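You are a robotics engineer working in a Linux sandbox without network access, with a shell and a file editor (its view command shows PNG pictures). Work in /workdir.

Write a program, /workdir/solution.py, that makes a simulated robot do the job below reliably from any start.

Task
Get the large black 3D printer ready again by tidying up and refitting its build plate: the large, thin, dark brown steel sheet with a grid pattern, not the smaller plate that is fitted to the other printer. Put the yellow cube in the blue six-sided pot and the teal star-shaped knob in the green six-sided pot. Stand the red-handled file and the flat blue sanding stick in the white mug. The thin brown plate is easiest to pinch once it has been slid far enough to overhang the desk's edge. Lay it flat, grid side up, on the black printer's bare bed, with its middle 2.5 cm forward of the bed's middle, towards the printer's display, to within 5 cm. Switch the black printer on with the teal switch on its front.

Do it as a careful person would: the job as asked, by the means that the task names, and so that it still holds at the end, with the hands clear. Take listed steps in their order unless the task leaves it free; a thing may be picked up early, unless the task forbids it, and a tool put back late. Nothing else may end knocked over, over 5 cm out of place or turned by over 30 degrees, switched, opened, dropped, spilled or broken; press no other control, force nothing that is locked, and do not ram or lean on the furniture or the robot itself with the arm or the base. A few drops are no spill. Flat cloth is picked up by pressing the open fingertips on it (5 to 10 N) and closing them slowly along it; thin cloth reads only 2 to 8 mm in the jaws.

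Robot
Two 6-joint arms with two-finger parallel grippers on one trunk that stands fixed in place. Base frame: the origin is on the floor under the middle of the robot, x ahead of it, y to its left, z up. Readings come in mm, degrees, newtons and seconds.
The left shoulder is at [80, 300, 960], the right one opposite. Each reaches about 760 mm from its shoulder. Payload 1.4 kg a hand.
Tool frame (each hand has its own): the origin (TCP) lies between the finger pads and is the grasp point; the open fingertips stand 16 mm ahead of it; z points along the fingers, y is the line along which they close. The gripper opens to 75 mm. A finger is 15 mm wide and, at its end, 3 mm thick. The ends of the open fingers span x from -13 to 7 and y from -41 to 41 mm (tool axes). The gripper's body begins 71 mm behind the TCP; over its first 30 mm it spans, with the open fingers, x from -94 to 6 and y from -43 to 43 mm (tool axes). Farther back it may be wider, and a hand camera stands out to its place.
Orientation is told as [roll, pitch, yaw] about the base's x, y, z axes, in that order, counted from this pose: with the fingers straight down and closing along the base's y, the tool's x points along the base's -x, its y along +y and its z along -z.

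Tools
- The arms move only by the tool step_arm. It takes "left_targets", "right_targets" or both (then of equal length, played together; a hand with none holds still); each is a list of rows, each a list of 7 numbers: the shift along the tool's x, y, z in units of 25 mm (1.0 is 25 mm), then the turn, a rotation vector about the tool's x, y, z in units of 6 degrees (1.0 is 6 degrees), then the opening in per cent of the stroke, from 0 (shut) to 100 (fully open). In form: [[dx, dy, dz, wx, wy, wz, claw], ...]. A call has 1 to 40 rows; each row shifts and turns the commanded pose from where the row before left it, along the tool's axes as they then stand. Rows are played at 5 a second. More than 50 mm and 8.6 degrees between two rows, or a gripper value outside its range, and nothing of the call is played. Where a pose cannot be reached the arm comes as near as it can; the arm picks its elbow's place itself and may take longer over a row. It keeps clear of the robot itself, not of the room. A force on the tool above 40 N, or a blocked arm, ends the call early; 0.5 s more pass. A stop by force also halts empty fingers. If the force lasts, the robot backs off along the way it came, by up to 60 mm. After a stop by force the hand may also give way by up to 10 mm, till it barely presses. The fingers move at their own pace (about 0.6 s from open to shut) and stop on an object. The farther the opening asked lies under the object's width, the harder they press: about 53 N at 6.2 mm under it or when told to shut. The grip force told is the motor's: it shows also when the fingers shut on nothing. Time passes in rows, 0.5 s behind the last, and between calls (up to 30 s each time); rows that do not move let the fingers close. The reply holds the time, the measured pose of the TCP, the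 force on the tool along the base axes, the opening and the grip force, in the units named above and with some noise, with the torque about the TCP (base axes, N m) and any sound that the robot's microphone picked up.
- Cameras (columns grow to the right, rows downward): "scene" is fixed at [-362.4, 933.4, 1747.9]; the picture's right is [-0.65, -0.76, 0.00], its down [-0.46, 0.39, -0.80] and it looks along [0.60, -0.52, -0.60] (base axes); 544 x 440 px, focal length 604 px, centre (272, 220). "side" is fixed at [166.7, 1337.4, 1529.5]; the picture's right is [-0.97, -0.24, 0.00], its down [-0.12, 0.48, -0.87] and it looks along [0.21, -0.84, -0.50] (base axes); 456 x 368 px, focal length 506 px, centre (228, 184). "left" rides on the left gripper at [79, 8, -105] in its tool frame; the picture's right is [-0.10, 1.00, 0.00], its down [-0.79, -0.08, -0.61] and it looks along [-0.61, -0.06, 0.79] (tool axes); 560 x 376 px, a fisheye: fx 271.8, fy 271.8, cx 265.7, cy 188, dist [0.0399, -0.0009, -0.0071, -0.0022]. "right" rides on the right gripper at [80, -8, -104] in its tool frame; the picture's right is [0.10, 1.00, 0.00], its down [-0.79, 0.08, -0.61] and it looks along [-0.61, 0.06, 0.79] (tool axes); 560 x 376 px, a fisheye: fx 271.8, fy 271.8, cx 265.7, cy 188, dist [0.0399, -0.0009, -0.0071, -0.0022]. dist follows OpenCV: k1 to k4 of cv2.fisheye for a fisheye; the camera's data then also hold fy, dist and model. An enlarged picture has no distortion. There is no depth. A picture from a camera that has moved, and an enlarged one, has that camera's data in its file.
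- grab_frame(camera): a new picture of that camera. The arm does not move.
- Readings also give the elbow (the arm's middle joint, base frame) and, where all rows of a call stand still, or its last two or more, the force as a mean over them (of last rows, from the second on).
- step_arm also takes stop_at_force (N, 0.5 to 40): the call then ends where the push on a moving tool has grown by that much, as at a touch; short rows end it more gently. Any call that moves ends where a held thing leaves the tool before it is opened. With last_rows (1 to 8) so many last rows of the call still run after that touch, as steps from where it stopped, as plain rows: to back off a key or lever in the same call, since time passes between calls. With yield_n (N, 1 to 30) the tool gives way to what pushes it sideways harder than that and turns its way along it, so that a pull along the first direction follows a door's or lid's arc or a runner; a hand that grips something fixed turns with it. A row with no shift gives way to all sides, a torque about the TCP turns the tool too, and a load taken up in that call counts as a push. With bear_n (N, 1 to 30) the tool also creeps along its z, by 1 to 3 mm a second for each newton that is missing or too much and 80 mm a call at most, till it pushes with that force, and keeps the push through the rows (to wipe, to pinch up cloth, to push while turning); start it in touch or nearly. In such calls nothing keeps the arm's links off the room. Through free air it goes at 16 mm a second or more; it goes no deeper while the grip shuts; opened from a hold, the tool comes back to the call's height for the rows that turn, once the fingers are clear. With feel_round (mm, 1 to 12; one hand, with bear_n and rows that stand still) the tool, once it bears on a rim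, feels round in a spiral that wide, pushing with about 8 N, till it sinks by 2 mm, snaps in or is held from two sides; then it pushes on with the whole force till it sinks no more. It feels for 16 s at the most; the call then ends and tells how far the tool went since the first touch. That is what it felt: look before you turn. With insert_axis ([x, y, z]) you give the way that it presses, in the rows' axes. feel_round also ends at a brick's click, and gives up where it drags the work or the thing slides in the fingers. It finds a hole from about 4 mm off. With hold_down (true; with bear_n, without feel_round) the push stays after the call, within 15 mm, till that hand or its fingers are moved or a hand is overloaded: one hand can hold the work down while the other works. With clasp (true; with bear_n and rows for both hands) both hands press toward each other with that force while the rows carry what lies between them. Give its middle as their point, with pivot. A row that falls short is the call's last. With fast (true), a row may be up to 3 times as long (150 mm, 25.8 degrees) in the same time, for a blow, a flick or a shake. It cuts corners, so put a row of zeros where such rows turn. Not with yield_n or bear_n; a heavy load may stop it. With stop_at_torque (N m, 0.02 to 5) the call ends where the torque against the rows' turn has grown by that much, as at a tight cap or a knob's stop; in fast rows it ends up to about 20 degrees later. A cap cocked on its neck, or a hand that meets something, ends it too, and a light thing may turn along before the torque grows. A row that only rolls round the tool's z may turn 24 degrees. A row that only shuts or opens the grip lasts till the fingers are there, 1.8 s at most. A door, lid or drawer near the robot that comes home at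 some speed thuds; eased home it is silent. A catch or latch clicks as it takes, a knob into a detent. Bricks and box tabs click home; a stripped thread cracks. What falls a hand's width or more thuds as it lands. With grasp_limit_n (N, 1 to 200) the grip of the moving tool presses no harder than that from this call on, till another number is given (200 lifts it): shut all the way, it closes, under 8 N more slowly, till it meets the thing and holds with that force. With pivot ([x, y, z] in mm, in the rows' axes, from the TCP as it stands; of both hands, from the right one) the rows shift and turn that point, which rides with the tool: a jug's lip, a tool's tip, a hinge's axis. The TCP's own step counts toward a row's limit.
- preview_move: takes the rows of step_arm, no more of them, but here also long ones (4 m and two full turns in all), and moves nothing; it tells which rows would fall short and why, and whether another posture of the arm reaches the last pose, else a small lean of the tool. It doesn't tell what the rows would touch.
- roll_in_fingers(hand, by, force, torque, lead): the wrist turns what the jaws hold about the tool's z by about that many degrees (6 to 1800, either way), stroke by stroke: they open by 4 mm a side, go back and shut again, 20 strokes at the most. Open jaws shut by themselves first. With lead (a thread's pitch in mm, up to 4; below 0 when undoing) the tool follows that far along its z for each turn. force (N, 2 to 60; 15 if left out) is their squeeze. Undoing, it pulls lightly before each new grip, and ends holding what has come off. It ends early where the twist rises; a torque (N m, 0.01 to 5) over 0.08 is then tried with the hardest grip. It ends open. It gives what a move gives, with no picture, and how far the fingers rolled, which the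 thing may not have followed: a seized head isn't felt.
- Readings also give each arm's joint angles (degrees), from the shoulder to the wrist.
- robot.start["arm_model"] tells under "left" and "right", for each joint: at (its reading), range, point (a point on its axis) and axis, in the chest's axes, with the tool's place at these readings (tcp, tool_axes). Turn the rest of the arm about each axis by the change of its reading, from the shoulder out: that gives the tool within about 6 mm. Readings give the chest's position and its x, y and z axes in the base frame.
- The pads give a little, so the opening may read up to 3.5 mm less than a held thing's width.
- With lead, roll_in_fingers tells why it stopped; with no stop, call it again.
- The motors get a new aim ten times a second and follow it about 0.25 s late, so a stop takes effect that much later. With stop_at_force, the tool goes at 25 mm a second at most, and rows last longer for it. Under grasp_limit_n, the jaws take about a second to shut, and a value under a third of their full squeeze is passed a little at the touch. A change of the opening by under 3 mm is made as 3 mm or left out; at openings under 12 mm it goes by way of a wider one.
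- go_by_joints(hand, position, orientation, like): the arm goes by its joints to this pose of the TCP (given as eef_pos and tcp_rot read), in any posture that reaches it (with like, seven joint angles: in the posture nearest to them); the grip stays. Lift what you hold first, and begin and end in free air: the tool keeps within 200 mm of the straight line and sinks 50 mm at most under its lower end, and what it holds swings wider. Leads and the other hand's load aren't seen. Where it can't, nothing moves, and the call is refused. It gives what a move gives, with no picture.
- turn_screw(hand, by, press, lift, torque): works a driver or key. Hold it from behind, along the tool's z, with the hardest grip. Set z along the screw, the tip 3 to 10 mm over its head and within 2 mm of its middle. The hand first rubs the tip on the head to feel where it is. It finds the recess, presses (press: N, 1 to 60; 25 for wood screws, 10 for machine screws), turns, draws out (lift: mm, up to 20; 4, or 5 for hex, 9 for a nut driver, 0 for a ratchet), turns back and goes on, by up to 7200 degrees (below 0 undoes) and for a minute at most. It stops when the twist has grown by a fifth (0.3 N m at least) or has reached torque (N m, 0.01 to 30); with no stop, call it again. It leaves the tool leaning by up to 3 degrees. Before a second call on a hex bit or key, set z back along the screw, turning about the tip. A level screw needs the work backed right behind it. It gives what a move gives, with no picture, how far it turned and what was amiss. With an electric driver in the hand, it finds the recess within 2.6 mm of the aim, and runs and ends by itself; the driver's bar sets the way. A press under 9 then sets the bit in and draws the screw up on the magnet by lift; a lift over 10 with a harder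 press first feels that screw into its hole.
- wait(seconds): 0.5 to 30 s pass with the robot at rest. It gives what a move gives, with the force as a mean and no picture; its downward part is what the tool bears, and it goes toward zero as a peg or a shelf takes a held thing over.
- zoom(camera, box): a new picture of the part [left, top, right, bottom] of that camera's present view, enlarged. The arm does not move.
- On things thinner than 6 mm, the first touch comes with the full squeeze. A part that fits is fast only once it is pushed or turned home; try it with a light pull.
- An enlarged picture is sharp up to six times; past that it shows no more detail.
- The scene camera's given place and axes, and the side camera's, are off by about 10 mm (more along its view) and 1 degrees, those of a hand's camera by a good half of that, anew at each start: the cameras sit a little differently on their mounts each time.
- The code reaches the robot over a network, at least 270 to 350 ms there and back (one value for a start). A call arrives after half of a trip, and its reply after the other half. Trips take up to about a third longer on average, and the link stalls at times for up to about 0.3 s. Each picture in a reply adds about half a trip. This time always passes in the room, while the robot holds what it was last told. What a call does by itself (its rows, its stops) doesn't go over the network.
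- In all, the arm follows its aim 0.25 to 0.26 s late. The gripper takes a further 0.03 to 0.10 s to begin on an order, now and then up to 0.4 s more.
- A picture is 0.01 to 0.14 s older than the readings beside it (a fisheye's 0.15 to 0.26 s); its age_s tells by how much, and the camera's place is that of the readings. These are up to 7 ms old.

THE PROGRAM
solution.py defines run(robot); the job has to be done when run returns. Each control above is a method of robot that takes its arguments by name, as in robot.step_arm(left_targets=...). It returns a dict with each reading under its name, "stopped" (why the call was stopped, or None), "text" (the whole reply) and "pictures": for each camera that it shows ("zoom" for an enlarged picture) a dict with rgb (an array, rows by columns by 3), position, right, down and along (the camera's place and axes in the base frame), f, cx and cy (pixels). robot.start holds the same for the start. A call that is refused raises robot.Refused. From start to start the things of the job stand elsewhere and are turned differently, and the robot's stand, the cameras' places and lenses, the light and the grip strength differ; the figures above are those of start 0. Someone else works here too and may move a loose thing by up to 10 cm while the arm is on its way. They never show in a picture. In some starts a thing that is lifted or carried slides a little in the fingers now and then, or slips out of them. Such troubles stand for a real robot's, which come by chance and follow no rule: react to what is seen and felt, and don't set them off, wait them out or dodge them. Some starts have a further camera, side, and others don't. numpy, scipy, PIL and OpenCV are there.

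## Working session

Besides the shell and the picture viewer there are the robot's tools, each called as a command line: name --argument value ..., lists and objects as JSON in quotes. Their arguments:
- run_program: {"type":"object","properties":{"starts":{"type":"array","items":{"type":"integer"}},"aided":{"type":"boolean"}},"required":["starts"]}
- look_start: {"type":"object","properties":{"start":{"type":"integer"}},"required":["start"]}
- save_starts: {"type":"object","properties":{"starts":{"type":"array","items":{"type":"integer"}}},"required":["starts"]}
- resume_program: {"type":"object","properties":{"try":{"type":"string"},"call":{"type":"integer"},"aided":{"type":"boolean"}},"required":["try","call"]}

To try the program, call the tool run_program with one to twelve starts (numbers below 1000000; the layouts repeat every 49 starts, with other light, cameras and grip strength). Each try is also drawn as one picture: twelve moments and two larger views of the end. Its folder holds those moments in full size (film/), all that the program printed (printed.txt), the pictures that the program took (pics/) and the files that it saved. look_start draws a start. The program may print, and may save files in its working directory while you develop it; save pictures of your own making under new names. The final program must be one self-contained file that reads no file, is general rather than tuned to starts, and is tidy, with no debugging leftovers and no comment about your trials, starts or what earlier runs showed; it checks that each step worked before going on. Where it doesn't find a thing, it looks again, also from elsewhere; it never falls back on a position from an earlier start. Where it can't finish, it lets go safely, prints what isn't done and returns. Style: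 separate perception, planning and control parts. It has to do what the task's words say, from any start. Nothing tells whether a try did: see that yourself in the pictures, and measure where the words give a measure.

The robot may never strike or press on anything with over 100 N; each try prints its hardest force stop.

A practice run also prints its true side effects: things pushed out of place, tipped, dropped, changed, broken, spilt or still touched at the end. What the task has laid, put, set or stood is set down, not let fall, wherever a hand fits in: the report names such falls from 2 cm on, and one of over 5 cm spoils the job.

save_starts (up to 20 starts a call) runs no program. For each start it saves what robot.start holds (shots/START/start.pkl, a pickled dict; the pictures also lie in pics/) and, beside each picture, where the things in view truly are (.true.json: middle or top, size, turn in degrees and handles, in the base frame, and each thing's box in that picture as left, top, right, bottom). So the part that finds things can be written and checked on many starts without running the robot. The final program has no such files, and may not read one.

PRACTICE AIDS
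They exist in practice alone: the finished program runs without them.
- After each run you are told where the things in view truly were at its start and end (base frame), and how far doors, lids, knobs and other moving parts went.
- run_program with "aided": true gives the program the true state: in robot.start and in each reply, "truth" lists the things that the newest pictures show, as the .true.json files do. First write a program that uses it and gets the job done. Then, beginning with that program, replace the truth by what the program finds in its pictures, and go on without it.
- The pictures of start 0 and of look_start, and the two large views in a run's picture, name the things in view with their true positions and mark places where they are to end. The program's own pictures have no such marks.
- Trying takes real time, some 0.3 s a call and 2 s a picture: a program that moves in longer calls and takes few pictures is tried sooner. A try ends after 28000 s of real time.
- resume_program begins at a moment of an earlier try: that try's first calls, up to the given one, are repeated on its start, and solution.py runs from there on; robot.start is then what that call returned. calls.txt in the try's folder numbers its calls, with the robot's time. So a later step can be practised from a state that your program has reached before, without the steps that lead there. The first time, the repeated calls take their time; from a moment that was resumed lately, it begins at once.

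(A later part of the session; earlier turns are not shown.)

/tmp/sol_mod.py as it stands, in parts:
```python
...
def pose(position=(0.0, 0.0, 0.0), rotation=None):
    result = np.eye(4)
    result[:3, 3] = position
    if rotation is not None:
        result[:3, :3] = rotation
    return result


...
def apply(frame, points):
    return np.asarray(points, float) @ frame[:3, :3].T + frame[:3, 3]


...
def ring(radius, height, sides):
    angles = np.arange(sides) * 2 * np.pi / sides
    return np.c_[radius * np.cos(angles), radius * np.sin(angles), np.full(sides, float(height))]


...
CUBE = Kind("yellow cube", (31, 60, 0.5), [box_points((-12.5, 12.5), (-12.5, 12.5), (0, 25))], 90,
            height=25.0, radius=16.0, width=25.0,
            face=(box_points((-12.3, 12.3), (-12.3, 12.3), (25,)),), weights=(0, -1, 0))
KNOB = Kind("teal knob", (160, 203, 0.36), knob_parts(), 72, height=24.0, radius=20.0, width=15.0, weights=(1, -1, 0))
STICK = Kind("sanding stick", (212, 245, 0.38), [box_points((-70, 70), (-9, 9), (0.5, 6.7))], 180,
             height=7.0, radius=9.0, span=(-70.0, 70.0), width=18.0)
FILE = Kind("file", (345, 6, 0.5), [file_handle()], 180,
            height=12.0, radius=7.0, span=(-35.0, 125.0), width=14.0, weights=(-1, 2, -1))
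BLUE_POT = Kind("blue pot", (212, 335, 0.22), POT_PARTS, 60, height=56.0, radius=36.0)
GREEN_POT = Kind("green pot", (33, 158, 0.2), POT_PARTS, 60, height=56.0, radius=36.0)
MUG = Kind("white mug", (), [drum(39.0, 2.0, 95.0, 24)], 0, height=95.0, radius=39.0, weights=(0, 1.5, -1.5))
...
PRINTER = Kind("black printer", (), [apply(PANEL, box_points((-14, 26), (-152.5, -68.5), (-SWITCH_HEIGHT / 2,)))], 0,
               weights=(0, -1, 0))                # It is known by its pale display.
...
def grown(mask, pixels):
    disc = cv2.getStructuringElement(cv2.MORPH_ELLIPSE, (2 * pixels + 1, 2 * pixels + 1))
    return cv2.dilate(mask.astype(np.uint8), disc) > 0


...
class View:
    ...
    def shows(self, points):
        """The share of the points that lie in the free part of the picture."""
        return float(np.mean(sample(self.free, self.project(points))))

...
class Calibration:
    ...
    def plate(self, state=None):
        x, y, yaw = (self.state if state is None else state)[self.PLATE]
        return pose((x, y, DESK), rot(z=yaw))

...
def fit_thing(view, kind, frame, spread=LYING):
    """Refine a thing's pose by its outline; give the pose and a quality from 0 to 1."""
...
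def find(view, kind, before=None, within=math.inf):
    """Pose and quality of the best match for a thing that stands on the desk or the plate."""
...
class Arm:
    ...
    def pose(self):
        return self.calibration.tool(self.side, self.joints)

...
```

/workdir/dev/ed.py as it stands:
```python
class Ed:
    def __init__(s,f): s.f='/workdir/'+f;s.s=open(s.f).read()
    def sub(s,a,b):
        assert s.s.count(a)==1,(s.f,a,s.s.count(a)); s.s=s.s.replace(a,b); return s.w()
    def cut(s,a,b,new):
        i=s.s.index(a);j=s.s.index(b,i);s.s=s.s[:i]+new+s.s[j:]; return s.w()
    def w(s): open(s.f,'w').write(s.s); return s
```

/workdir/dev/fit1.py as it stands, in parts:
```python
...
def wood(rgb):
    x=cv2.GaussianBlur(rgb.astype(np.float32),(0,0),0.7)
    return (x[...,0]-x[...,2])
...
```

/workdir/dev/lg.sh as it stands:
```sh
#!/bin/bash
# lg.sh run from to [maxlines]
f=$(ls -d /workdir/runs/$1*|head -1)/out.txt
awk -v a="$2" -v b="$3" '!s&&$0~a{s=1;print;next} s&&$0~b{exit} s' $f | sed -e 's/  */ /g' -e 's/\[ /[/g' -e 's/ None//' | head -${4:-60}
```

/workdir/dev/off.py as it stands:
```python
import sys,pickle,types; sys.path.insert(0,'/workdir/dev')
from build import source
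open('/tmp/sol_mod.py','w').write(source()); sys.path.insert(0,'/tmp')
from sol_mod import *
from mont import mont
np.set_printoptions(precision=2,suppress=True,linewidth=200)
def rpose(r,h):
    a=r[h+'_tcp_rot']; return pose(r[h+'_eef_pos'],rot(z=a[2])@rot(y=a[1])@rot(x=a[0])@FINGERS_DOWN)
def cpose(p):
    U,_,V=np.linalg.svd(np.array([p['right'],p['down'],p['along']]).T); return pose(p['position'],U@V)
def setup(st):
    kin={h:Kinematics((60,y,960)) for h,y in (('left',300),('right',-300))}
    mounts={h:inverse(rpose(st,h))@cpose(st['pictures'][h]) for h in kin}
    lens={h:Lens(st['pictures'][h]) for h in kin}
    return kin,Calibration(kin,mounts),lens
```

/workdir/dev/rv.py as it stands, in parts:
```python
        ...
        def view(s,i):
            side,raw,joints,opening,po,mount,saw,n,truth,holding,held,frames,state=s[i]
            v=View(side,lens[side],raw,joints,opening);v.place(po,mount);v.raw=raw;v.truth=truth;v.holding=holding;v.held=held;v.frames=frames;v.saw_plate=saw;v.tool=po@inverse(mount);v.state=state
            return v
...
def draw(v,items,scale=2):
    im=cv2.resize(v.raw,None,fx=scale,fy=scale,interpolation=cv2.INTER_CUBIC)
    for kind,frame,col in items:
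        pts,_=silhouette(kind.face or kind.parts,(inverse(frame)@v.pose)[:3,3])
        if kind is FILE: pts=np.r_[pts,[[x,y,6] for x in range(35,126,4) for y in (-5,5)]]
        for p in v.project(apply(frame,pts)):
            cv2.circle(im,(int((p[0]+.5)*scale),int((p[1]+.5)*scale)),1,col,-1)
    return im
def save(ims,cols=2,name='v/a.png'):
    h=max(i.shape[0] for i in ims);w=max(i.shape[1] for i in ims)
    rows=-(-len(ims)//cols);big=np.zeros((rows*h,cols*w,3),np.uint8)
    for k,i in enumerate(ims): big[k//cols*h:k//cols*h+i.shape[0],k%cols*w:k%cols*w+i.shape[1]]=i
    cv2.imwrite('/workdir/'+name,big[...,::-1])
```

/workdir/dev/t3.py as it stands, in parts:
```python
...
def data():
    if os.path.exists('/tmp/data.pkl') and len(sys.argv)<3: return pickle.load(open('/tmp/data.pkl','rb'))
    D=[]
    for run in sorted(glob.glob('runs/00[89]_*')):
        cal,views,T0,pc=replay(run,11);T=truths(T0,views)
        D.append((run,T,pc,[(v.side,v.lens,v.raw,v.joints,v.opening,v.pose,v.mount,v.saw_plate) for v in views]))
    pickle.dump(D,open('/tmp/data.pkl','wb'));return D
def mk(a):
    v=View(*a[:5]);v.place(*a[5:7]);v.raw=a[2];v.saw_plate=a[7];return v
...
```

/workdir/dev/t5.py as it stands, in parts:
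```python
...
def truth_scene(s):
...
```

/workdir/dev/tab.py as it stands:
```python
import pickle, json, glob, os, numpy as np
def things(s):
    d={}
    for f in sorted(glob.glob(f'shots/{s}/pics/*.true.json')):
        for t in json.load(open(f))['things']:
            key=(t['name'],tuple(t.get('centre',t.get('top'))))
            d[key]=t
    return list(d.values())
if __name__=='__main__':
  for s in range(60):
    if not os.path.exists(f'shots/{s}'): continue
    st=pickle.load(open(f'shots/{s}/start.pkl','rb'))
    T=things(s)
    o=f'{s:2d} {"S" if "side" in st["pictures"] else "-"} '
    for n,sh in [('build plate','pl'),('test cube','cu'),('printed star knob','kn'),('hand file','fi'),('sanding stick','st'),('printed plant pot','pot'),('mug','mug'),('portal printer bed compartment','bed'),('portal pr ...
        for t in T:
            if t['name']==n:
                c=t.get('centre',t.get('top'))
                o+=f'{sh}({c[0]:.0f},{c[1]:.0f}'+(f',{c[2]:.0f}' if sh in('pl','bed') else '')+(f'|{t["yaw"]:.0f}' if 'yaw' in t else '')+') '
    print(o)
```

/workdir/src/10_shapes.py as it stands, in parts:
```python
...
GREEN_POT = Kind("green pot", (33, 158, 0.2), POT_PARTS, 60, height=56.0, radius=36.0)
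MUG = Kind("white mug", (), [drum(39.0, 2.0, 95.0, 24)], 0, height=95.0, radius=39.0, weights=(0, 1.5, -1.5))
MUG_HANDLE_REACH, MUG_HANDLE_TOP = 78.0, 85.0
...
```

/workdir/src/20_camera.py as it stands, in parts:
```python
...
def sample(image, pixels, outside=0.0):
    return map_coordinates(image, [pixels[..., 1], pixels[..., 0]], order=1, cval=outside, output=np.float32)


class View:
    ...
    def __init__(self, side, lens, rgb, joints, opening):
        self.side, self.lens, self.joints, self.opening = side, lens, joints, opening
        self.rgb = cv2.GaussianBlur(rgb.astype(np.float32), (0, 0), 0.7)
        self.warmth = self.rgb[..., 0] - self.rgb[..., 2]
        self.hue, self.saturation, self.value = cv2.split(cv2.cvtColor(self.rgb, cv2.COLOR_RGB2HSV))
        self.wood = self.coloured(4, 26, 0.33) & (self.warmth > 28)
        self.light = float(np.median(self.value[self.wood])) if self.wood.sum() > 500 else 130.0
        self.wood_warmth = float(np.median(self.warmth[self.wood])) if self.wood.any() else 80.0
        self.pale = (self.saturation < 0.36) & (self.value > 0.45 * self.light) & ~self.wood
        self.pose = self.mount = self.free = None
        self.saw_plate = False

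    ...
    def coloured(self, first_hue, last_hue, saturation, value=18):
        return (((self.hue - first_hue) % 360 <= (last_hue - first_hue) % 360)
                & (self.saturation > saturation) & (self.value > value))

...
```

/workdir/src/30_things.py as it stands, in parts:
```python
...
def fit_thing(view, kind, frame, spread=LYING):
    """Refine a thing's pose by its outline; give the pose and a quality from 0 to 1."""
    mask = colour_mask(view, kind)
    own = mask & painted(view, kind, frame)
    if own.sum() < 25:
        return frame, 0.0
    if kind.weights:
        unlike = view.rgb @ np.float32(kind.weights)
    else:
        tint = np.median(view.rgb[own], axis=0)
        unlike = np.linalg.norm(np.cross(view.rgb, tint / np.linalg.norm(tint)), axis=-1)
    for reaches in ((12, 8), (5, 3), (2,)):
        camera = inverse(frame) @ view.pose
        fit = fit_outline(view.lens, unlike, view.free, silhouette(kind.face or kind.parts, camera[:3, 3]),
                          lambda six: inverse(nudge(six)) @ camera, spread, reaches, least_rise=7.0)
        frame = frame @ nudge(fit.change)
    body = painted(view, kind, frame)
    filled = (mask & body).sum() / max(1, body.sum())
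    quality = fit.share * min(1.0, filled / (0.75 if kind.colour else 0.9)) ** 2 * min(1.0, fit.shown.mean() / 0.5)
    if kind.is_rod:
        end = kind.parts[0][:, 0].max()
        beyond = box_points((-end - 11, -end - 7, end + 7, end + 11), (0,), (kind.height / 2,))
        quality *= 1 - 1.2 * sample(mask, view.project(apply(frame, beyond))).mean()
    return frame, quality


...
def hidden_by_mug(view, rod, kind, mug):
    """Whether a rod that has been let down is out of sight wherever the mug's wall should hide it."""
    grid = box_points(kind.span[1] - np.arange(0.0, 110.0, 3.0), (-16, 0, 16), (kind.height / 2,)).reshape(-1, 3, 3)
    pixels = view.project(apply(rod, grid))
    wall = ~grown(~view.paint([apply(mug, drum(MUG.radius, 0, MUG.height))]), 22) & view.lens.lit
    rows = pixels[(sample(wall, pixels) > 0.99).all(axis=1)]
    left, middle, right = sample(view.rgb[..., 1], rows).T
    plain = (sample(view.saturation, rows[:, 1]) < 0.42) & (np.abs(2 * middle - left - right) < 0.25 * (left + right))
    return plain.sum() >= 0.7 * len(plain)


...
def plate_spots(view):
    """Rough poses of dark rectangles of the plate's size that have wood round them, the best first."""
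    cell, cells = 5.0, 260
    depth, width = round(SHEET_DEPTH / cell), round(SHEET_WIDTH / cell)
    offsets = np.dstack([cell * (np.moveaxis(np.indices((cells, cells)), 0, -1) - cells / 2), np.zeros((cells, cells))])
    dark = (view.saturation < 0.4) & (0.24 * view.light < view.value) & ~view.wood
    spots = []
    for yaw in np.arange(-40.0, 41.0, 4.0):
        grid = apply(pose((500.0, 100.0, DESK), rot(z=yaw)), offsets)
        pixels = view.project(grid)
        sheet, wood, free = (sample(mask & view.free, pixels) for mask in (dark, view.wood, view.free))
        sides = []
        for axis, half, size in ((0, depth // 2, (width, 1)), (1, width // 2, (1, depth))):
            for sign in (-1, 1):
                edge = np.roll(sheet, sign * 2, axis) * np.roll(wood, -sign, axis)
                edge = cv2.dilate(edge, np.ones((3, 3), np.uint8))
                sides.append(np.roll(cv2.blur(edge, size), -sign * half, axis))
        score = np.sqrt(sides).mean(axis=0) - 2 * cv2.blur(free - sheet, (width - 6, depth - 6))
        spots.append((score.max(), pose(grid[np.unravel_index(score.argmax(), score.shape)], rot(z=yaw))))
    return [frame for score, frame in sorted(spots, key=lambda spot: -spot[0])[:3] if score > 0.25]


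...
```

```bash
cd /workdir/dev; ./lg.sh 013_start6 "pick file" "pick sand" 24 | cut -c1-190; echo; ./lg.sh 013_start7 "pick sand" "hand_over" 34 | cut -c1-190
```

```text
 151.9 #85 pick file
 156.0 #86 tr l [487 219 816] F [1 0 0] w 36.0 q [-2 43 85 53 -7 -90]
 156.0 #87 look 32 plate True [552.7 135.5 -0.6]
 156.0 #87 find file 1.00 [488.4 206.4 741. ] -91
 160.3 #89 TRUTH printed plant pot-8 [494.0, 316.0, 769.0] -67.0 3 [739.0, 799.0]
 161.6 #90 st l [492 204 761] F [2 -1 5] w 36.0 err [3.8 -0.7 2.4] 0.8
 162.8 #91 TRUTH printed plant pot-9 [490.0, 318.0, 768.0] -69.0 0 [740.0, 796.0]
 162.8 #91 TRUTH hand file [490.0, 166.0, 747.0] -91.0 0 [741.0, 753.0]
 162.8 #91 grip (0,) l [494 204 763] F [4 0 5] w 12.9
 165.1 #92 st l [487 215 815] F [0 0 -2] w 12.9 | d [-4.7 2.6 -0.5] foot 791.0 el 0/0 tilt 1/2 err [-1.1 1.1 -3.1] 0.6
 165.1 #92 stand_in_mug file
 165.1 #92 locate white mug
 169.3 #93 tr l [590 557 923] F [11 5 2] w 12.9 | d [-8. 6.2 -1.8] foot 819.0 el 45/45 tilt 45/45 q [27 56 39 51 -6 14]
 169.3 #94 look 33 plate False [552.7 135.5 -0.6]
 169.3 #94 find white mug 0.69 [716.7 435.7 740.1] -0
 173.4 #95 tr l [661 361 977] F [-3 0 1] w 12.9 | d [-5.6 9.7 -0.2] foot 856.0 el 77/76 tilt 89/90 q [-3 36 95 -28 33 9]
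 176.9 #97 st l [721 392 974] F [1 -1 0] w 12.9 | d [-5.8 6.6 -0.7] foot 852.0 el 77/78 tilt 90/90 err [-0.5 1.7 1.6] 0.3
 178.7 #98 st l [718 396 946] F [-1 -1 3] w 12.9 | d [-5.5 6.5 -0.2] foot 826.0 el 77/76 tilt 90/90 err [-0.4 -1.8 -0.4] 0.7
 180.6 #99 st l [715 400 918] F [-2 0 2] w 12.9 | d [-4.6 6.8 0.2] foot 797.0 el 77/78 tilt 90/90 err [-0.7 -2.2 -1.8] 0.6
 182.4 #100 st l [712 406 892] F [1 0 1] w 12.9 | d [-5.6 6.9 -0.9] foot 771.0 el 77/78 tilt 89/90 err [-1. -1.3 -0.6] 0.7
 184.2 #101 st l [711 411 868] F [-2 -2 3] w 12.9 | d [-5.8 6.5 -0.4] foot 746.0 el 77/78 tilt 90/90 err [0.5 -2. 1.9] 0.6
 184.2 #102 look 34 plate False [552.7 135.5 -0.6]
 184.2 #102 hidden True
 186.0 #103 grip (44.0,) l [711 411 867] F [0 0 2] w 43.9 | d [-1. 8.8 -10.7] foot 745.0 el 77/56 tilt 90/56

 120.1 #66 pick sanding stick
 125.0 #67 tr l [493 214 813] F [3 -2 0] w 40.0 q [-23 55 67 65 17 72]
 125.0 #68 look 18 plate True [500.6 253.6 -0.1]
 125.0 #68 find sanding stick 0.98 [490.9 283.3 741. ] 90
 130.4 #71 st l [491 229 760] F [-2 -1 4] w 40.0 err [0.3 -0.9 2.6] 0.3
 131.8 #72 grip (0,) l [490 230 759] F [-4 1 4] w 13.2
 134.0 #73 st l [490 213 813] F [-3 2 -1] w 13.2 | d [-0.9 5.7 -1. ] foot 793.0 el 0/0 tilt 0/0 err [-0.9 1.6 -1.3] 0.4
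 134.0 #73 stand_in_mug sanding stick
 134.0 #73 locate white mug
 137.7 #74 tr l [598 330 941] F [-5 -1 -2] w 13.2 | d [-2.3 3.8 -1.7] foot 841.0 el 44/44 tilt 44/44 q [5 55 34 68 -11 29]
 137.7 #75 look 19 plate True [500.6 253.6 -0.1]
 137.7 #75 find white mug 0.59 [729.2 432.6 740.1] -9
 137.7 #75 lean 216
 143.2 #76 TRUTH hand file [716.0, 426.0, 814.0] 49.0 123 [744.0, 885.0]
 143.2 #76 tr l [662 402 986] F [0 0 2] w 13.2 | d [-1.4 1.5 -0.7] foot 862.0 el 90/84 tilt 90/90 q [9 32 91 -15 3 2]
 145.4 #77 TRUTH hand file [722.0, 423.0, 814.0] 60.0 124 [744.0, 883.0]
 146.7 #78 st l [725 415 976] F [-3 -1 1] w 13.2 | d [-1.8 2.1 -0.4] foot 852.0 el 90/84 tilt 90/90 err [-0. 0. -0.6] 0.3
 148.5 #79 st l [724 415 952] F [0 0 1] w 13.2 | d [-1.4 1.2 -0.7] foot 828.0 el 90/84 tilt 90/90 err [-1.4 0. 2.7] 0.3
 150.3 #80 st l [725 416 926] F [0 0 2] w 13.2 | d [-1.3 1.4 -1. ] foot 802.0 el 90/84 tilt 90/90 err [-0.5 0.6 3.5] 0.1
 152.1 #81 st l [726 414 899] F [1 1 2] w 13.2 | d [-2.3 4.2 -1.1] foot 775.0 el 90/84 tilt 90/90 err [0.5 -1.4 3. ] 0.3
 153.9 #82 st l [727 417 879] F [0 0 2] w 13.2 | d [-1.4 1.2 -1. ] foot 755.0 el 89/84 tilt 91/91 err [1.7 1.7 9.1] 1.0
 155.1 #83 st l [727 417 879] F [1 0 2] w 13.2 | d [-1.7 0.8 -1.5] foot 755.0 el 89/87 tilt 91/91 err [0.1 0.4 0.5] 0.2
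 155.1 #84 look 20 plate False [500.6 253.6 -0.1]
 155.1 #84 hidden True
 156.7 #85 TRUTH hand file [721.0, 418.0, 815.0] 67.0 127 [747.0, 882.0]
 156.7 #85 TRUTH mug [741.0, 440.0, 789.0] 27.0 3 [739.0, 840.0]
 156.7 #85 grip (44.0,) l [727 418 879] F [0 0 0] w 44.4 | d [-0.6 -3.9 -8.4] foot 747.0 el 89/87 tilt 91/90
 158.9 #86 TRUTH hand file [718.0, 422.0, 814.0] 65.0 124 [744.0, 883.0]
 158.9 #86 TRUTH mug [738.0, 443.0, 787.0] 30.0 0 [740.0, 835.0]
 158.9 #86 TRUTH sanding stick [741.0, 422.0, 817.0] -167.0 90 [747.0, 887.0]
 158.9 #86 st l [670 406 915] F [6 0 -2] w 44.4 err [0.6 1.4 -3.6] 0.5
 158.9 #86 locate white mug
 161.5 #87 tr l [604 404 949] F [-7 -2 -2] w 0.0 q [11 43 57 45 1 2]
 161.5 #88 look 21 plate False [500.6 253.6 -0.1]
```

```bash
cd /workdir; cat > /tmp/e.py <<'EOF'
import sys;sys.path.insert(0,'/workdir/dev')
from ed import Ed
e=Ed('src/10_shapes.py')
e.sub("weights=(0, 1.5, -1.5))","weights=(0.65, 0, -1.3))")
e=Ed('src/20_camera.py')
e.sub('''        self.wood = self.coloured(4, 26, 0.33) & (self.warmth > 28)
        self.light = float(np.median(self.value[self.wood])) if self.wood.sum() > 500 else 130.0
        self.wood_warmth = float(np.median(self.warmth[self.wood])) if self.wood.any() else 80.0
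        self.pale = (self.saturation < 0.36) & (self.value > 0.45 * self.light) & ~self.wood
''','''        warm = self.coloured(4, 26, 0.33) & (self.warmth > 28)
        self.light, self.wood_warmth, wood_saturation = (
            float(np.median(image[warm])) if warm.sum() > 500 else usual
            for image, usual in ((self.value, 130.0), (self.warmth, 80.0), (self.saturation, 0.6)))
        self.grey = self.saturation < max(0.36, wood_saturation - 0.21)
        self.wood, self.pale = warm & ~self.grey, self.grey & (self.value > 0.45 * self.light)
''')
e=Ed('src/30_things.py')
e.sub("dark = (view.saturation < 0.4) & (0.24 * view.light < view.value) & ~view.wood","dark = view.grey & (view.value > 0.24 * view.light)")
e.sub("plain = (sample(view.saturation, rows[:, 1]) < 0.42) & (np.abs","plain = (sample(view.grey, rows[:, 1]) > 0.5) & (np.abs")
EOF
python3 /tmp/e.py; cat dev/col2.py | head -40; cd dev; cd ..; ls /tmp/data.pkl; python3 dev/t3.py 2>&1 | cut -c1-260
```

```text
from off import *
import glob
def replay(run,upto=99):
    st,pics,log=pickle.load(open(run+'/log.pkl','rb'));st['pictures']=pics
    kin,cal,lens=setup(st);T0={}
    views=[]
    for side,p,w,truth in log[:upto]:
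        tool=cpose(p)@inverse(cal.mounts[side]);v=View(side,lens[side],p['rgb'],kin[side].solve(tool),w);v.truth=truth;v.raw=p['rgb'];views.append(v)
    for t in st['truth']+[t for v in views[:7] for t in v.truth]: T0.setdefault((t['name'],tuple(t.get('centre',t.get('top')))),t)
    T0=list(T0.values())
    pc=np.array([t for t in T0 if t['name']=='build plate'][0]['centre'])+[12.5,0,0]
    o=[v for v in views if v.side=='left' and v.opening>70][:2];cal.use_fingers(o)
    cal.put_plate(pose(pc),0.1,0.1);cal.spread[15,15]=cal.spread[16,16]=cal.spread[35,35]=cal.spread[36,36]=400
    for v in views: cal.place(v);cal.use_plate(v)
    for v in views:
        if not v.saw_plate: cal.place(v)
    return cal,views,T0,pc
if __name__=='__main__':
  S={}
  for run in sorted(glob.glob('runs/00[89]_*')):
    cal,views,T0,pc=replay(run,7)
    for v in views:
        if v.side!='left': continue
        for t in T0:
            n=t['name'];c=np.array(t.get('centre',(0,0,0)),float);F=pose((c[0],c[1],0),rot(z=t.get('yaw',0)))
            if n=='test cube': P=box_points((-11,11),(-11,11),(742,765))
            elif n=='printed star knob': P=ring(12,752,8)
            elif n=='sanding stick': P=box_points((-66,66),(-6,6),(747,))
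            elif n=='hand file': P=box_points((-75,-15),(-3,3),(750,))
            elif n=='printed plant pot': P=np.r_[ring(32,794,6),ring(22,744,6)]
            elif n=='mug': P=np.r_[ring(34,832,12,(-19,0)),ring(34,745,12,(-19,0))]
            elif n=='build plate': P=box_points((-140,-120),(-100,130),(741,))
            else: continue
            m=v.paint([apply(F,P)])&v.free
            if m.sum()<40: continue
            h=v.hue[m];s=v.saturation[m];val=v.value[m]
            if n=='printed plant pot': n='blue' if np.median(h)>180 else 'green'
            if n=='hand file': h=wrap(h)
            if n in('mug','build plate'): h=v.warmth[m]
            S.setdefault(n,[]).append(np.r_[np.percentile(h,(3,10,50,90,97)),np.percentile(s,(3,10,50,90))*100,np.percentile(val,(3,50,97))])
/tmp/data.pkl
cube vis 61 q pct [0.9  0.97 1.   1.  ] err mean [0.38 0.05 1.   0.32] sd [0.26 0.4  0.   0.91] max [1.21 1.25 1.01 4.02] t 0.02
   missed []
   false []
knob vis 63 q pct [0.65 0.76 0.91 0.95] err mean [ 1.14 -0.11  0.99 -0.46] sd [0.37 0.9  0.   1.46] max [2.34 2.43 1.   8.41] t 0.03
   missed []
   false [('008_start5', 9, 0.23, 468), ('009_start19', 1, 0.14, 749)]
stick vis 60 q pct [0.3  0.9  0.94 0.96] err mean [ 0.77  0.01  0.99 -0.04] sd [0.3  0.39 0.01 0.16] max [1.38 1.25 1.02 0.65] t 0.03
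   missed [('008_start0', 9, 0.3, 439)]
   false [('008_start0', 9, 0.3, 245)]
file vis 51 q pct [0.43 0.82 0.97 1.  ] err mean [1.15 0.78 1.   0.02] sd [0.59 2.58 0.   0.26] max [2.64 9.86 1.01 0.75] t 0.02
   missed [('008_start0', 8, 0.43, 576)]
   false [('008_start0', 10, 0.37, 526), ('008_start5', 8, 0.34, 17), ('009_start17', 1, 0.23, 455), ('009_start34', 1, 0.19, 468), ('009_start44', 1, 0.18, 419)]
blue vis 32 q pct [0.6  0.63 0.76 0.82] err mean [ 0.98  0.31 -0.03  0.9 ] sd [ 0.67  0.54  0.02 27.79] max [ 2.95  2.2   0.07 29.95] t 0.06
   missed []
   false [('009_start17', 0, 0.06, 198), ('009_start17', 6, 0.04, 213), ('009_start19', 6, 0.04, 196), ('008_start0', 7, 0.04, 238), ('009_start10', 6, 0.03, 198)]
green vis 35 q pct [0.55 0.6  0.75 0.89] err mean [ 0.84  0.08 -0.03  2.85] sd [ 0.57  0.69  0.01 27.72] max [ 2.59  1.87  0.06 29.97] t 0.03
   missed []
   false [('008_start3', 1, 0.0, 49)]
mug vis 29 q pct [0.52 0.59 0.72 0.86] err mean [ 3.49  1.83  0.01 -0.01] sd [1.46 2.42 0.02 0.28] max [ 7.38 12.47  0.04  0.49] t 0.04
   missed [('008_start3', 5, 0.52, 488)]
   false [('009_start10', 2, 0.52, 474), ('009_start17', 6, 0.51, 270), ('009_start30', 5, 0.51, 267), ('008_start3', 6, 0.5, 408), ('008_start44', 3, 0.48, 285)]
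lcd vis 31 q pct [0.76 0.85 0.98 1.  ] err mean [-2.02  3.24  3.97 -0.12] sd [1.64 5.23 2.86 0.13] max [ 5.33 14.    8.87  0.41] t 0.03
   missed []
   false [('008_start44', 0, 1.0, 18), ('008_start44', 6, 0.99, 31), ('009_start19', 0, 0.98, 18), ('009_start44', 0, 0.98, 17), ('009_start44', 5, 0.97, 31)]
```

```bash
cd /workdir; cat > /tmp/a.py <<'EOF'
import sys;sys.path.insert(0,'/workdir/dev')
from rv import *
from t3 import data,mk
D={r[0][5:]:r for r in data()};ims=[]
for run,i in (('009_start10',2),('009_start17',6),('009_start30',5),('008_start3',6)):
    v=mk(D[run][3][i]);f,q=find(v,MUG);ims.append(draw(v,[(MUG,f,(0,255,0))],1));print(run,q,f[:3,3],v.shows(apply(f,MUG.parts[0])))
save(ims,2)
EOF
python3 /tmp/a.py
```

```text
009_start10 0.5204081632653061 [946.95 150.68 740.  ] 1.0
009_start17 0.5102040816326531 [877.42 632.78 740.  ] 1.0
009_start30 0.5080645161290323 [894.74  72.24 740.01] 0.7083333134651184
008_start3 0.5 [893.81 -65.6  740.02] 1.0
```

View /workdir/v/a.png

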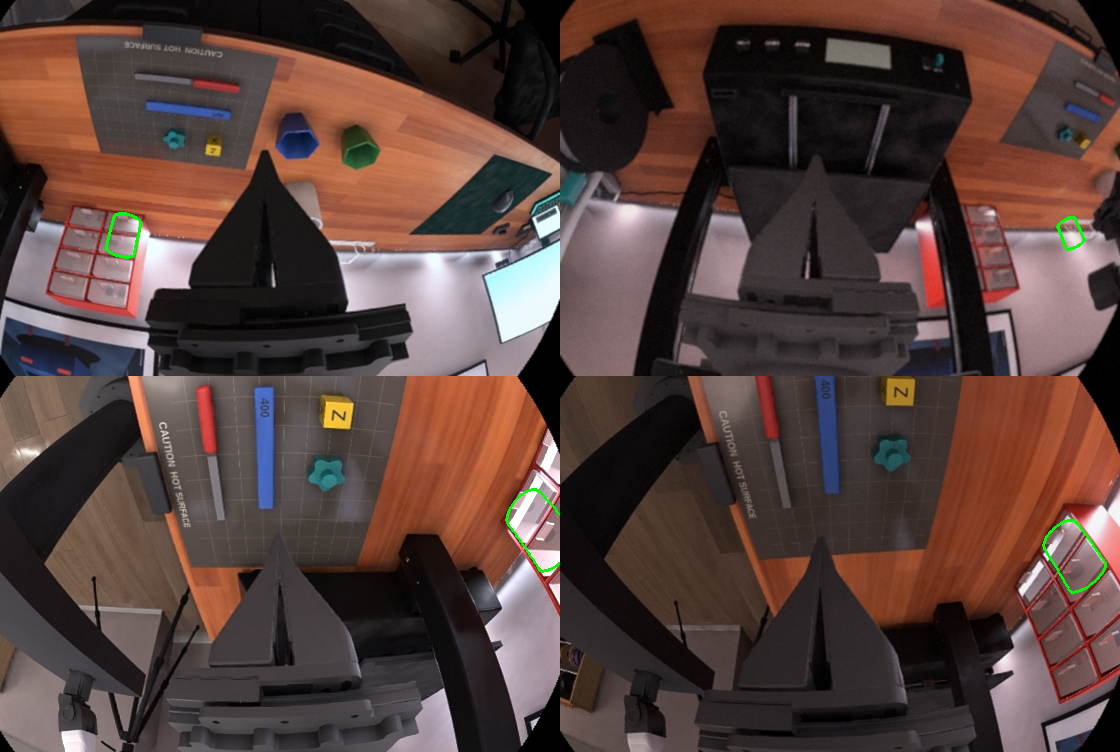

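```bash
cd /workdir; cat > /tmp/a.py <<'EOF'
import sys;sys.path.insert(0,'/workdir/dev')
from t5 import *
P={k:[] for k in (MUG,BLUE_POT,GREEN_POT,CUBE,KNOB,FILE,STICK,PRINTER)};pl=[]
for s in range(49):
    cal,sc=truth_scene(s)
    for k in P: P[k].append(sc.frames[k][:2,3])
    pl.append(cal.plate()[:2,3])
for k in P: print(k.name,np.min(P[k],0),np.max(P[k],0))
print('plate',np.min(pl,0),np.max(pl,0))
EOF
python3 /tmp/a.py; cat > /tmp/e.py <<'EOF'
import sys;sys.path.insert(0,'/workdir/dev')
from ed import Ed
e=Ed('src/30_things.py')
e.sub('''    if kind.is_rod:
        end = kind.parts''','''    if kind is MUG:
        around = grown(body, 9) & ~grown(body, 3) & view.free
        quality *= min(1.0, (around & view.wood).sum() / max(1, around.sum()) / 0.7) ** 2
    if kind.is_rod:
        end = kind.parts''')
EOF
python3 /tmp/e.py;  python3 dev/t3.py mug 2>&1 | cut -c1-260
```

```text
white mug [597.37 188.26] [830.74 567.66]
blue pot [342. 249.] [589. 613.]
green pot [436. 280.] [710. 595.]
yellow cube [455.  87.] [638. 368.]
teal knob [455.  17.] [638. 298.]
file [335.  77.] [518. 358.]
sanding stick [390.  37.] [573. 318.]
black printer [ 355. -358.] [ 505. -108.]
plate [400.5   7. ] [583.5 288. ]
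mug vis 29 q pct [0.3  0.33 0.65 0.83] err mean [ 3.43  2.08  0.01 -0.02] sd [1.34 2.43 0.02 0.26] max [ 7.35 12.47  0.04  0.46] t 0.04
   missed [('008_start0', 5, 0.31, 560), ('008_start3', 5, 0.3, 488), ('008_start44', 1, 0.45, 556), ('008_start44', 5, 0.37, 522), ('009_start12', 1, 0.42, 536), ('009_start44', 1, 0.42, 556)]
   false [('008_start0', 7, 0.39, 27), ('008_start0', 8, 0.31, 17), ('009_start44', 3, 0.24, 285), ('008_start44', 3, 0.24, 285), ('009_start30', 5, 0.23, 267)]
```

```bash
cd /workdir; cat > /tmp/e.py <<'EOF'
import sys;sys.path.insert(0,'/workdir/dev')
from ed import Ed
e=Ed('src/30_things.py')
e.sub("max(1, around.sum()) / 0.7) ** 2","max(1, around.sum()) / 0.55) ** 2")
EOF
python3 /tmp/e.py;  python3 dev/t3.py mug 2>&1 | cut -c1-260; cat > /tmp/a.py <<'EOF'
import sys;sys.path.insert(0,'/workdir/dev')
from rv import *
from t3 import data,mk
D={r[0][5:]:r for r in data()};ims=[]
for run,i in (('008_start0',7),('008_start0',8),('008_start3',5),('008_start0',5)):
    v=mk(D[run][3][i]);f,q=find(v,MUG);ims.append(draw(v,[(MUG,f,(0,255,0)),(MUG,D[run][1]['mug'],(0,0,255))],1));print(run,q,f[:3,3],v.shows(apply(f,MUG.parts[0])),v.saw_plate)
save(ims,2)
EOF
python3 /tmp/a.py
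```

```text
mug vis 29 q pct [0.48 0.53 0.72 0.86] err mean [ 3.47  1.85  0.01 -0.01] sd [1.48 2.48 0.02 0.28] max [ 7.38 12.47  0.04  0.49] t 0.04
   missed [('008_start0', 5, 0.5, 560), ('008_start3', 5, 0.48, 488)]
   false [('008_start0', 8, 0.45, 17), ('008_start0', 7, 0.39, 27), ('009_start44', 3, 0.39, 285), ('008_start44', 3, 0.39, 285), ('009_start30', 5, 0.38, 267)]
008_start0 0.3927492551082146 [704.71 517.97 740.  ] 0.8058269619941711 True
008_start0 0.4489795918367347 [697.36 510.56 740.  ] 1.0 True
008_start3 0.4824860021929223 [724.69 307.14 740.01] 1.0 True
008_start0 0.4968431926975434 [697.23 495.88 740.03] 1.0 True
```

View /workdir/v/a.png

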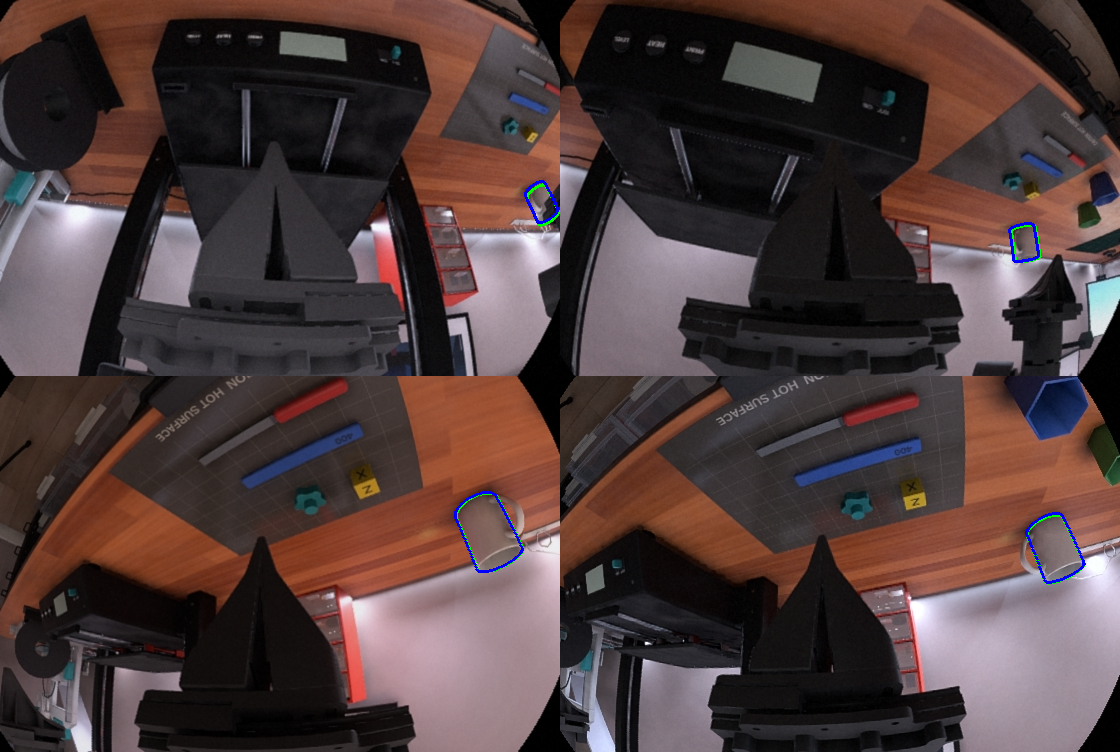

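```bash
cd /workdir; cat > /tmp/a.py <<'EOF'
import sys;sys.path.insert(0,'/workdir/dev')
from rv import *
from t3 import data,mk
import dataclasses,sol_mod
V=[]
for run,T,pc,vs in data():
    for a in vs[:7]:
        v=mk(a)
        if 'mug' in T and v.saw_plate and v.shows(apply(T['mug'],MUG.parts[0]))>.98 and np.linalg.norm(v.pose[:3,3]-T['mug'][:3,3])<500: V.append((v,T['mug']))
print(len(V))
for r0,h,R,H in ((39,2,39,95),(36,4,39,95),(34,5,39,95),(36,8,39,95),(34,8,39,95),(34,5,38.5,95),(34,5,39.5,95),(34,5,39,93),(36,4,40,95),(33,12,39,95),(35,95,39,95.1),(37,95,40,95.1)):
    k=dataclasses.replace(MUG,parts=[np.r_[ring(r0,0 if r0<39 else 1.9,24),ring(R,h,24),ring(R,H,24)]])
    E=[]
    for v,T in V:
        f,q=fit_thing(v,k,T);E.append((q,*(f-T)[:2,3]))
    print(r0,h,R,H,np.mean(E,0),np.std(E,0))
EOF
python3 /tmp/a.py
```

```text
11
39 2 39 95 [0.8  2.42 1.06] [0.13 1.33 0.97]
36 4 39 95 [0.81 1.61 0.89] [0.13 1.36 0.75]
34 5 39 95 [0.81 0.81 0.7 ] [0.12 1.01 0.61]
36 8 39 95 [0.81 1.31 0.81] [0.13 1.45 0.7 ]
34 8 39 95 [0.74 0.02 0.5 ] [0.12 1.21 0.61]
34 5 38.5 95 [0.69 0.66 0.63] [0.13 1.01 0.61]
34 5 39.5 95 [0.83 0.94 0.82] [0.11 1.07 0.69]
34 5 39 93 [0.6  1.91 0.86] [0.1  1.01 0.88]
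36 4 40 95 [0.8  1.71 1.07] [0.11 1.54 0.96]
33 12 39 95 [ 0.64 -0.92  0.28] [0.09 1.17 0.79]
35 95 39 95.1 [0.37 0.81 0.86] [0.18 1.94 0.38]
37 95 40 95.1 [0.78 1.36 0.85] [0.19 2.4  0.73]
```

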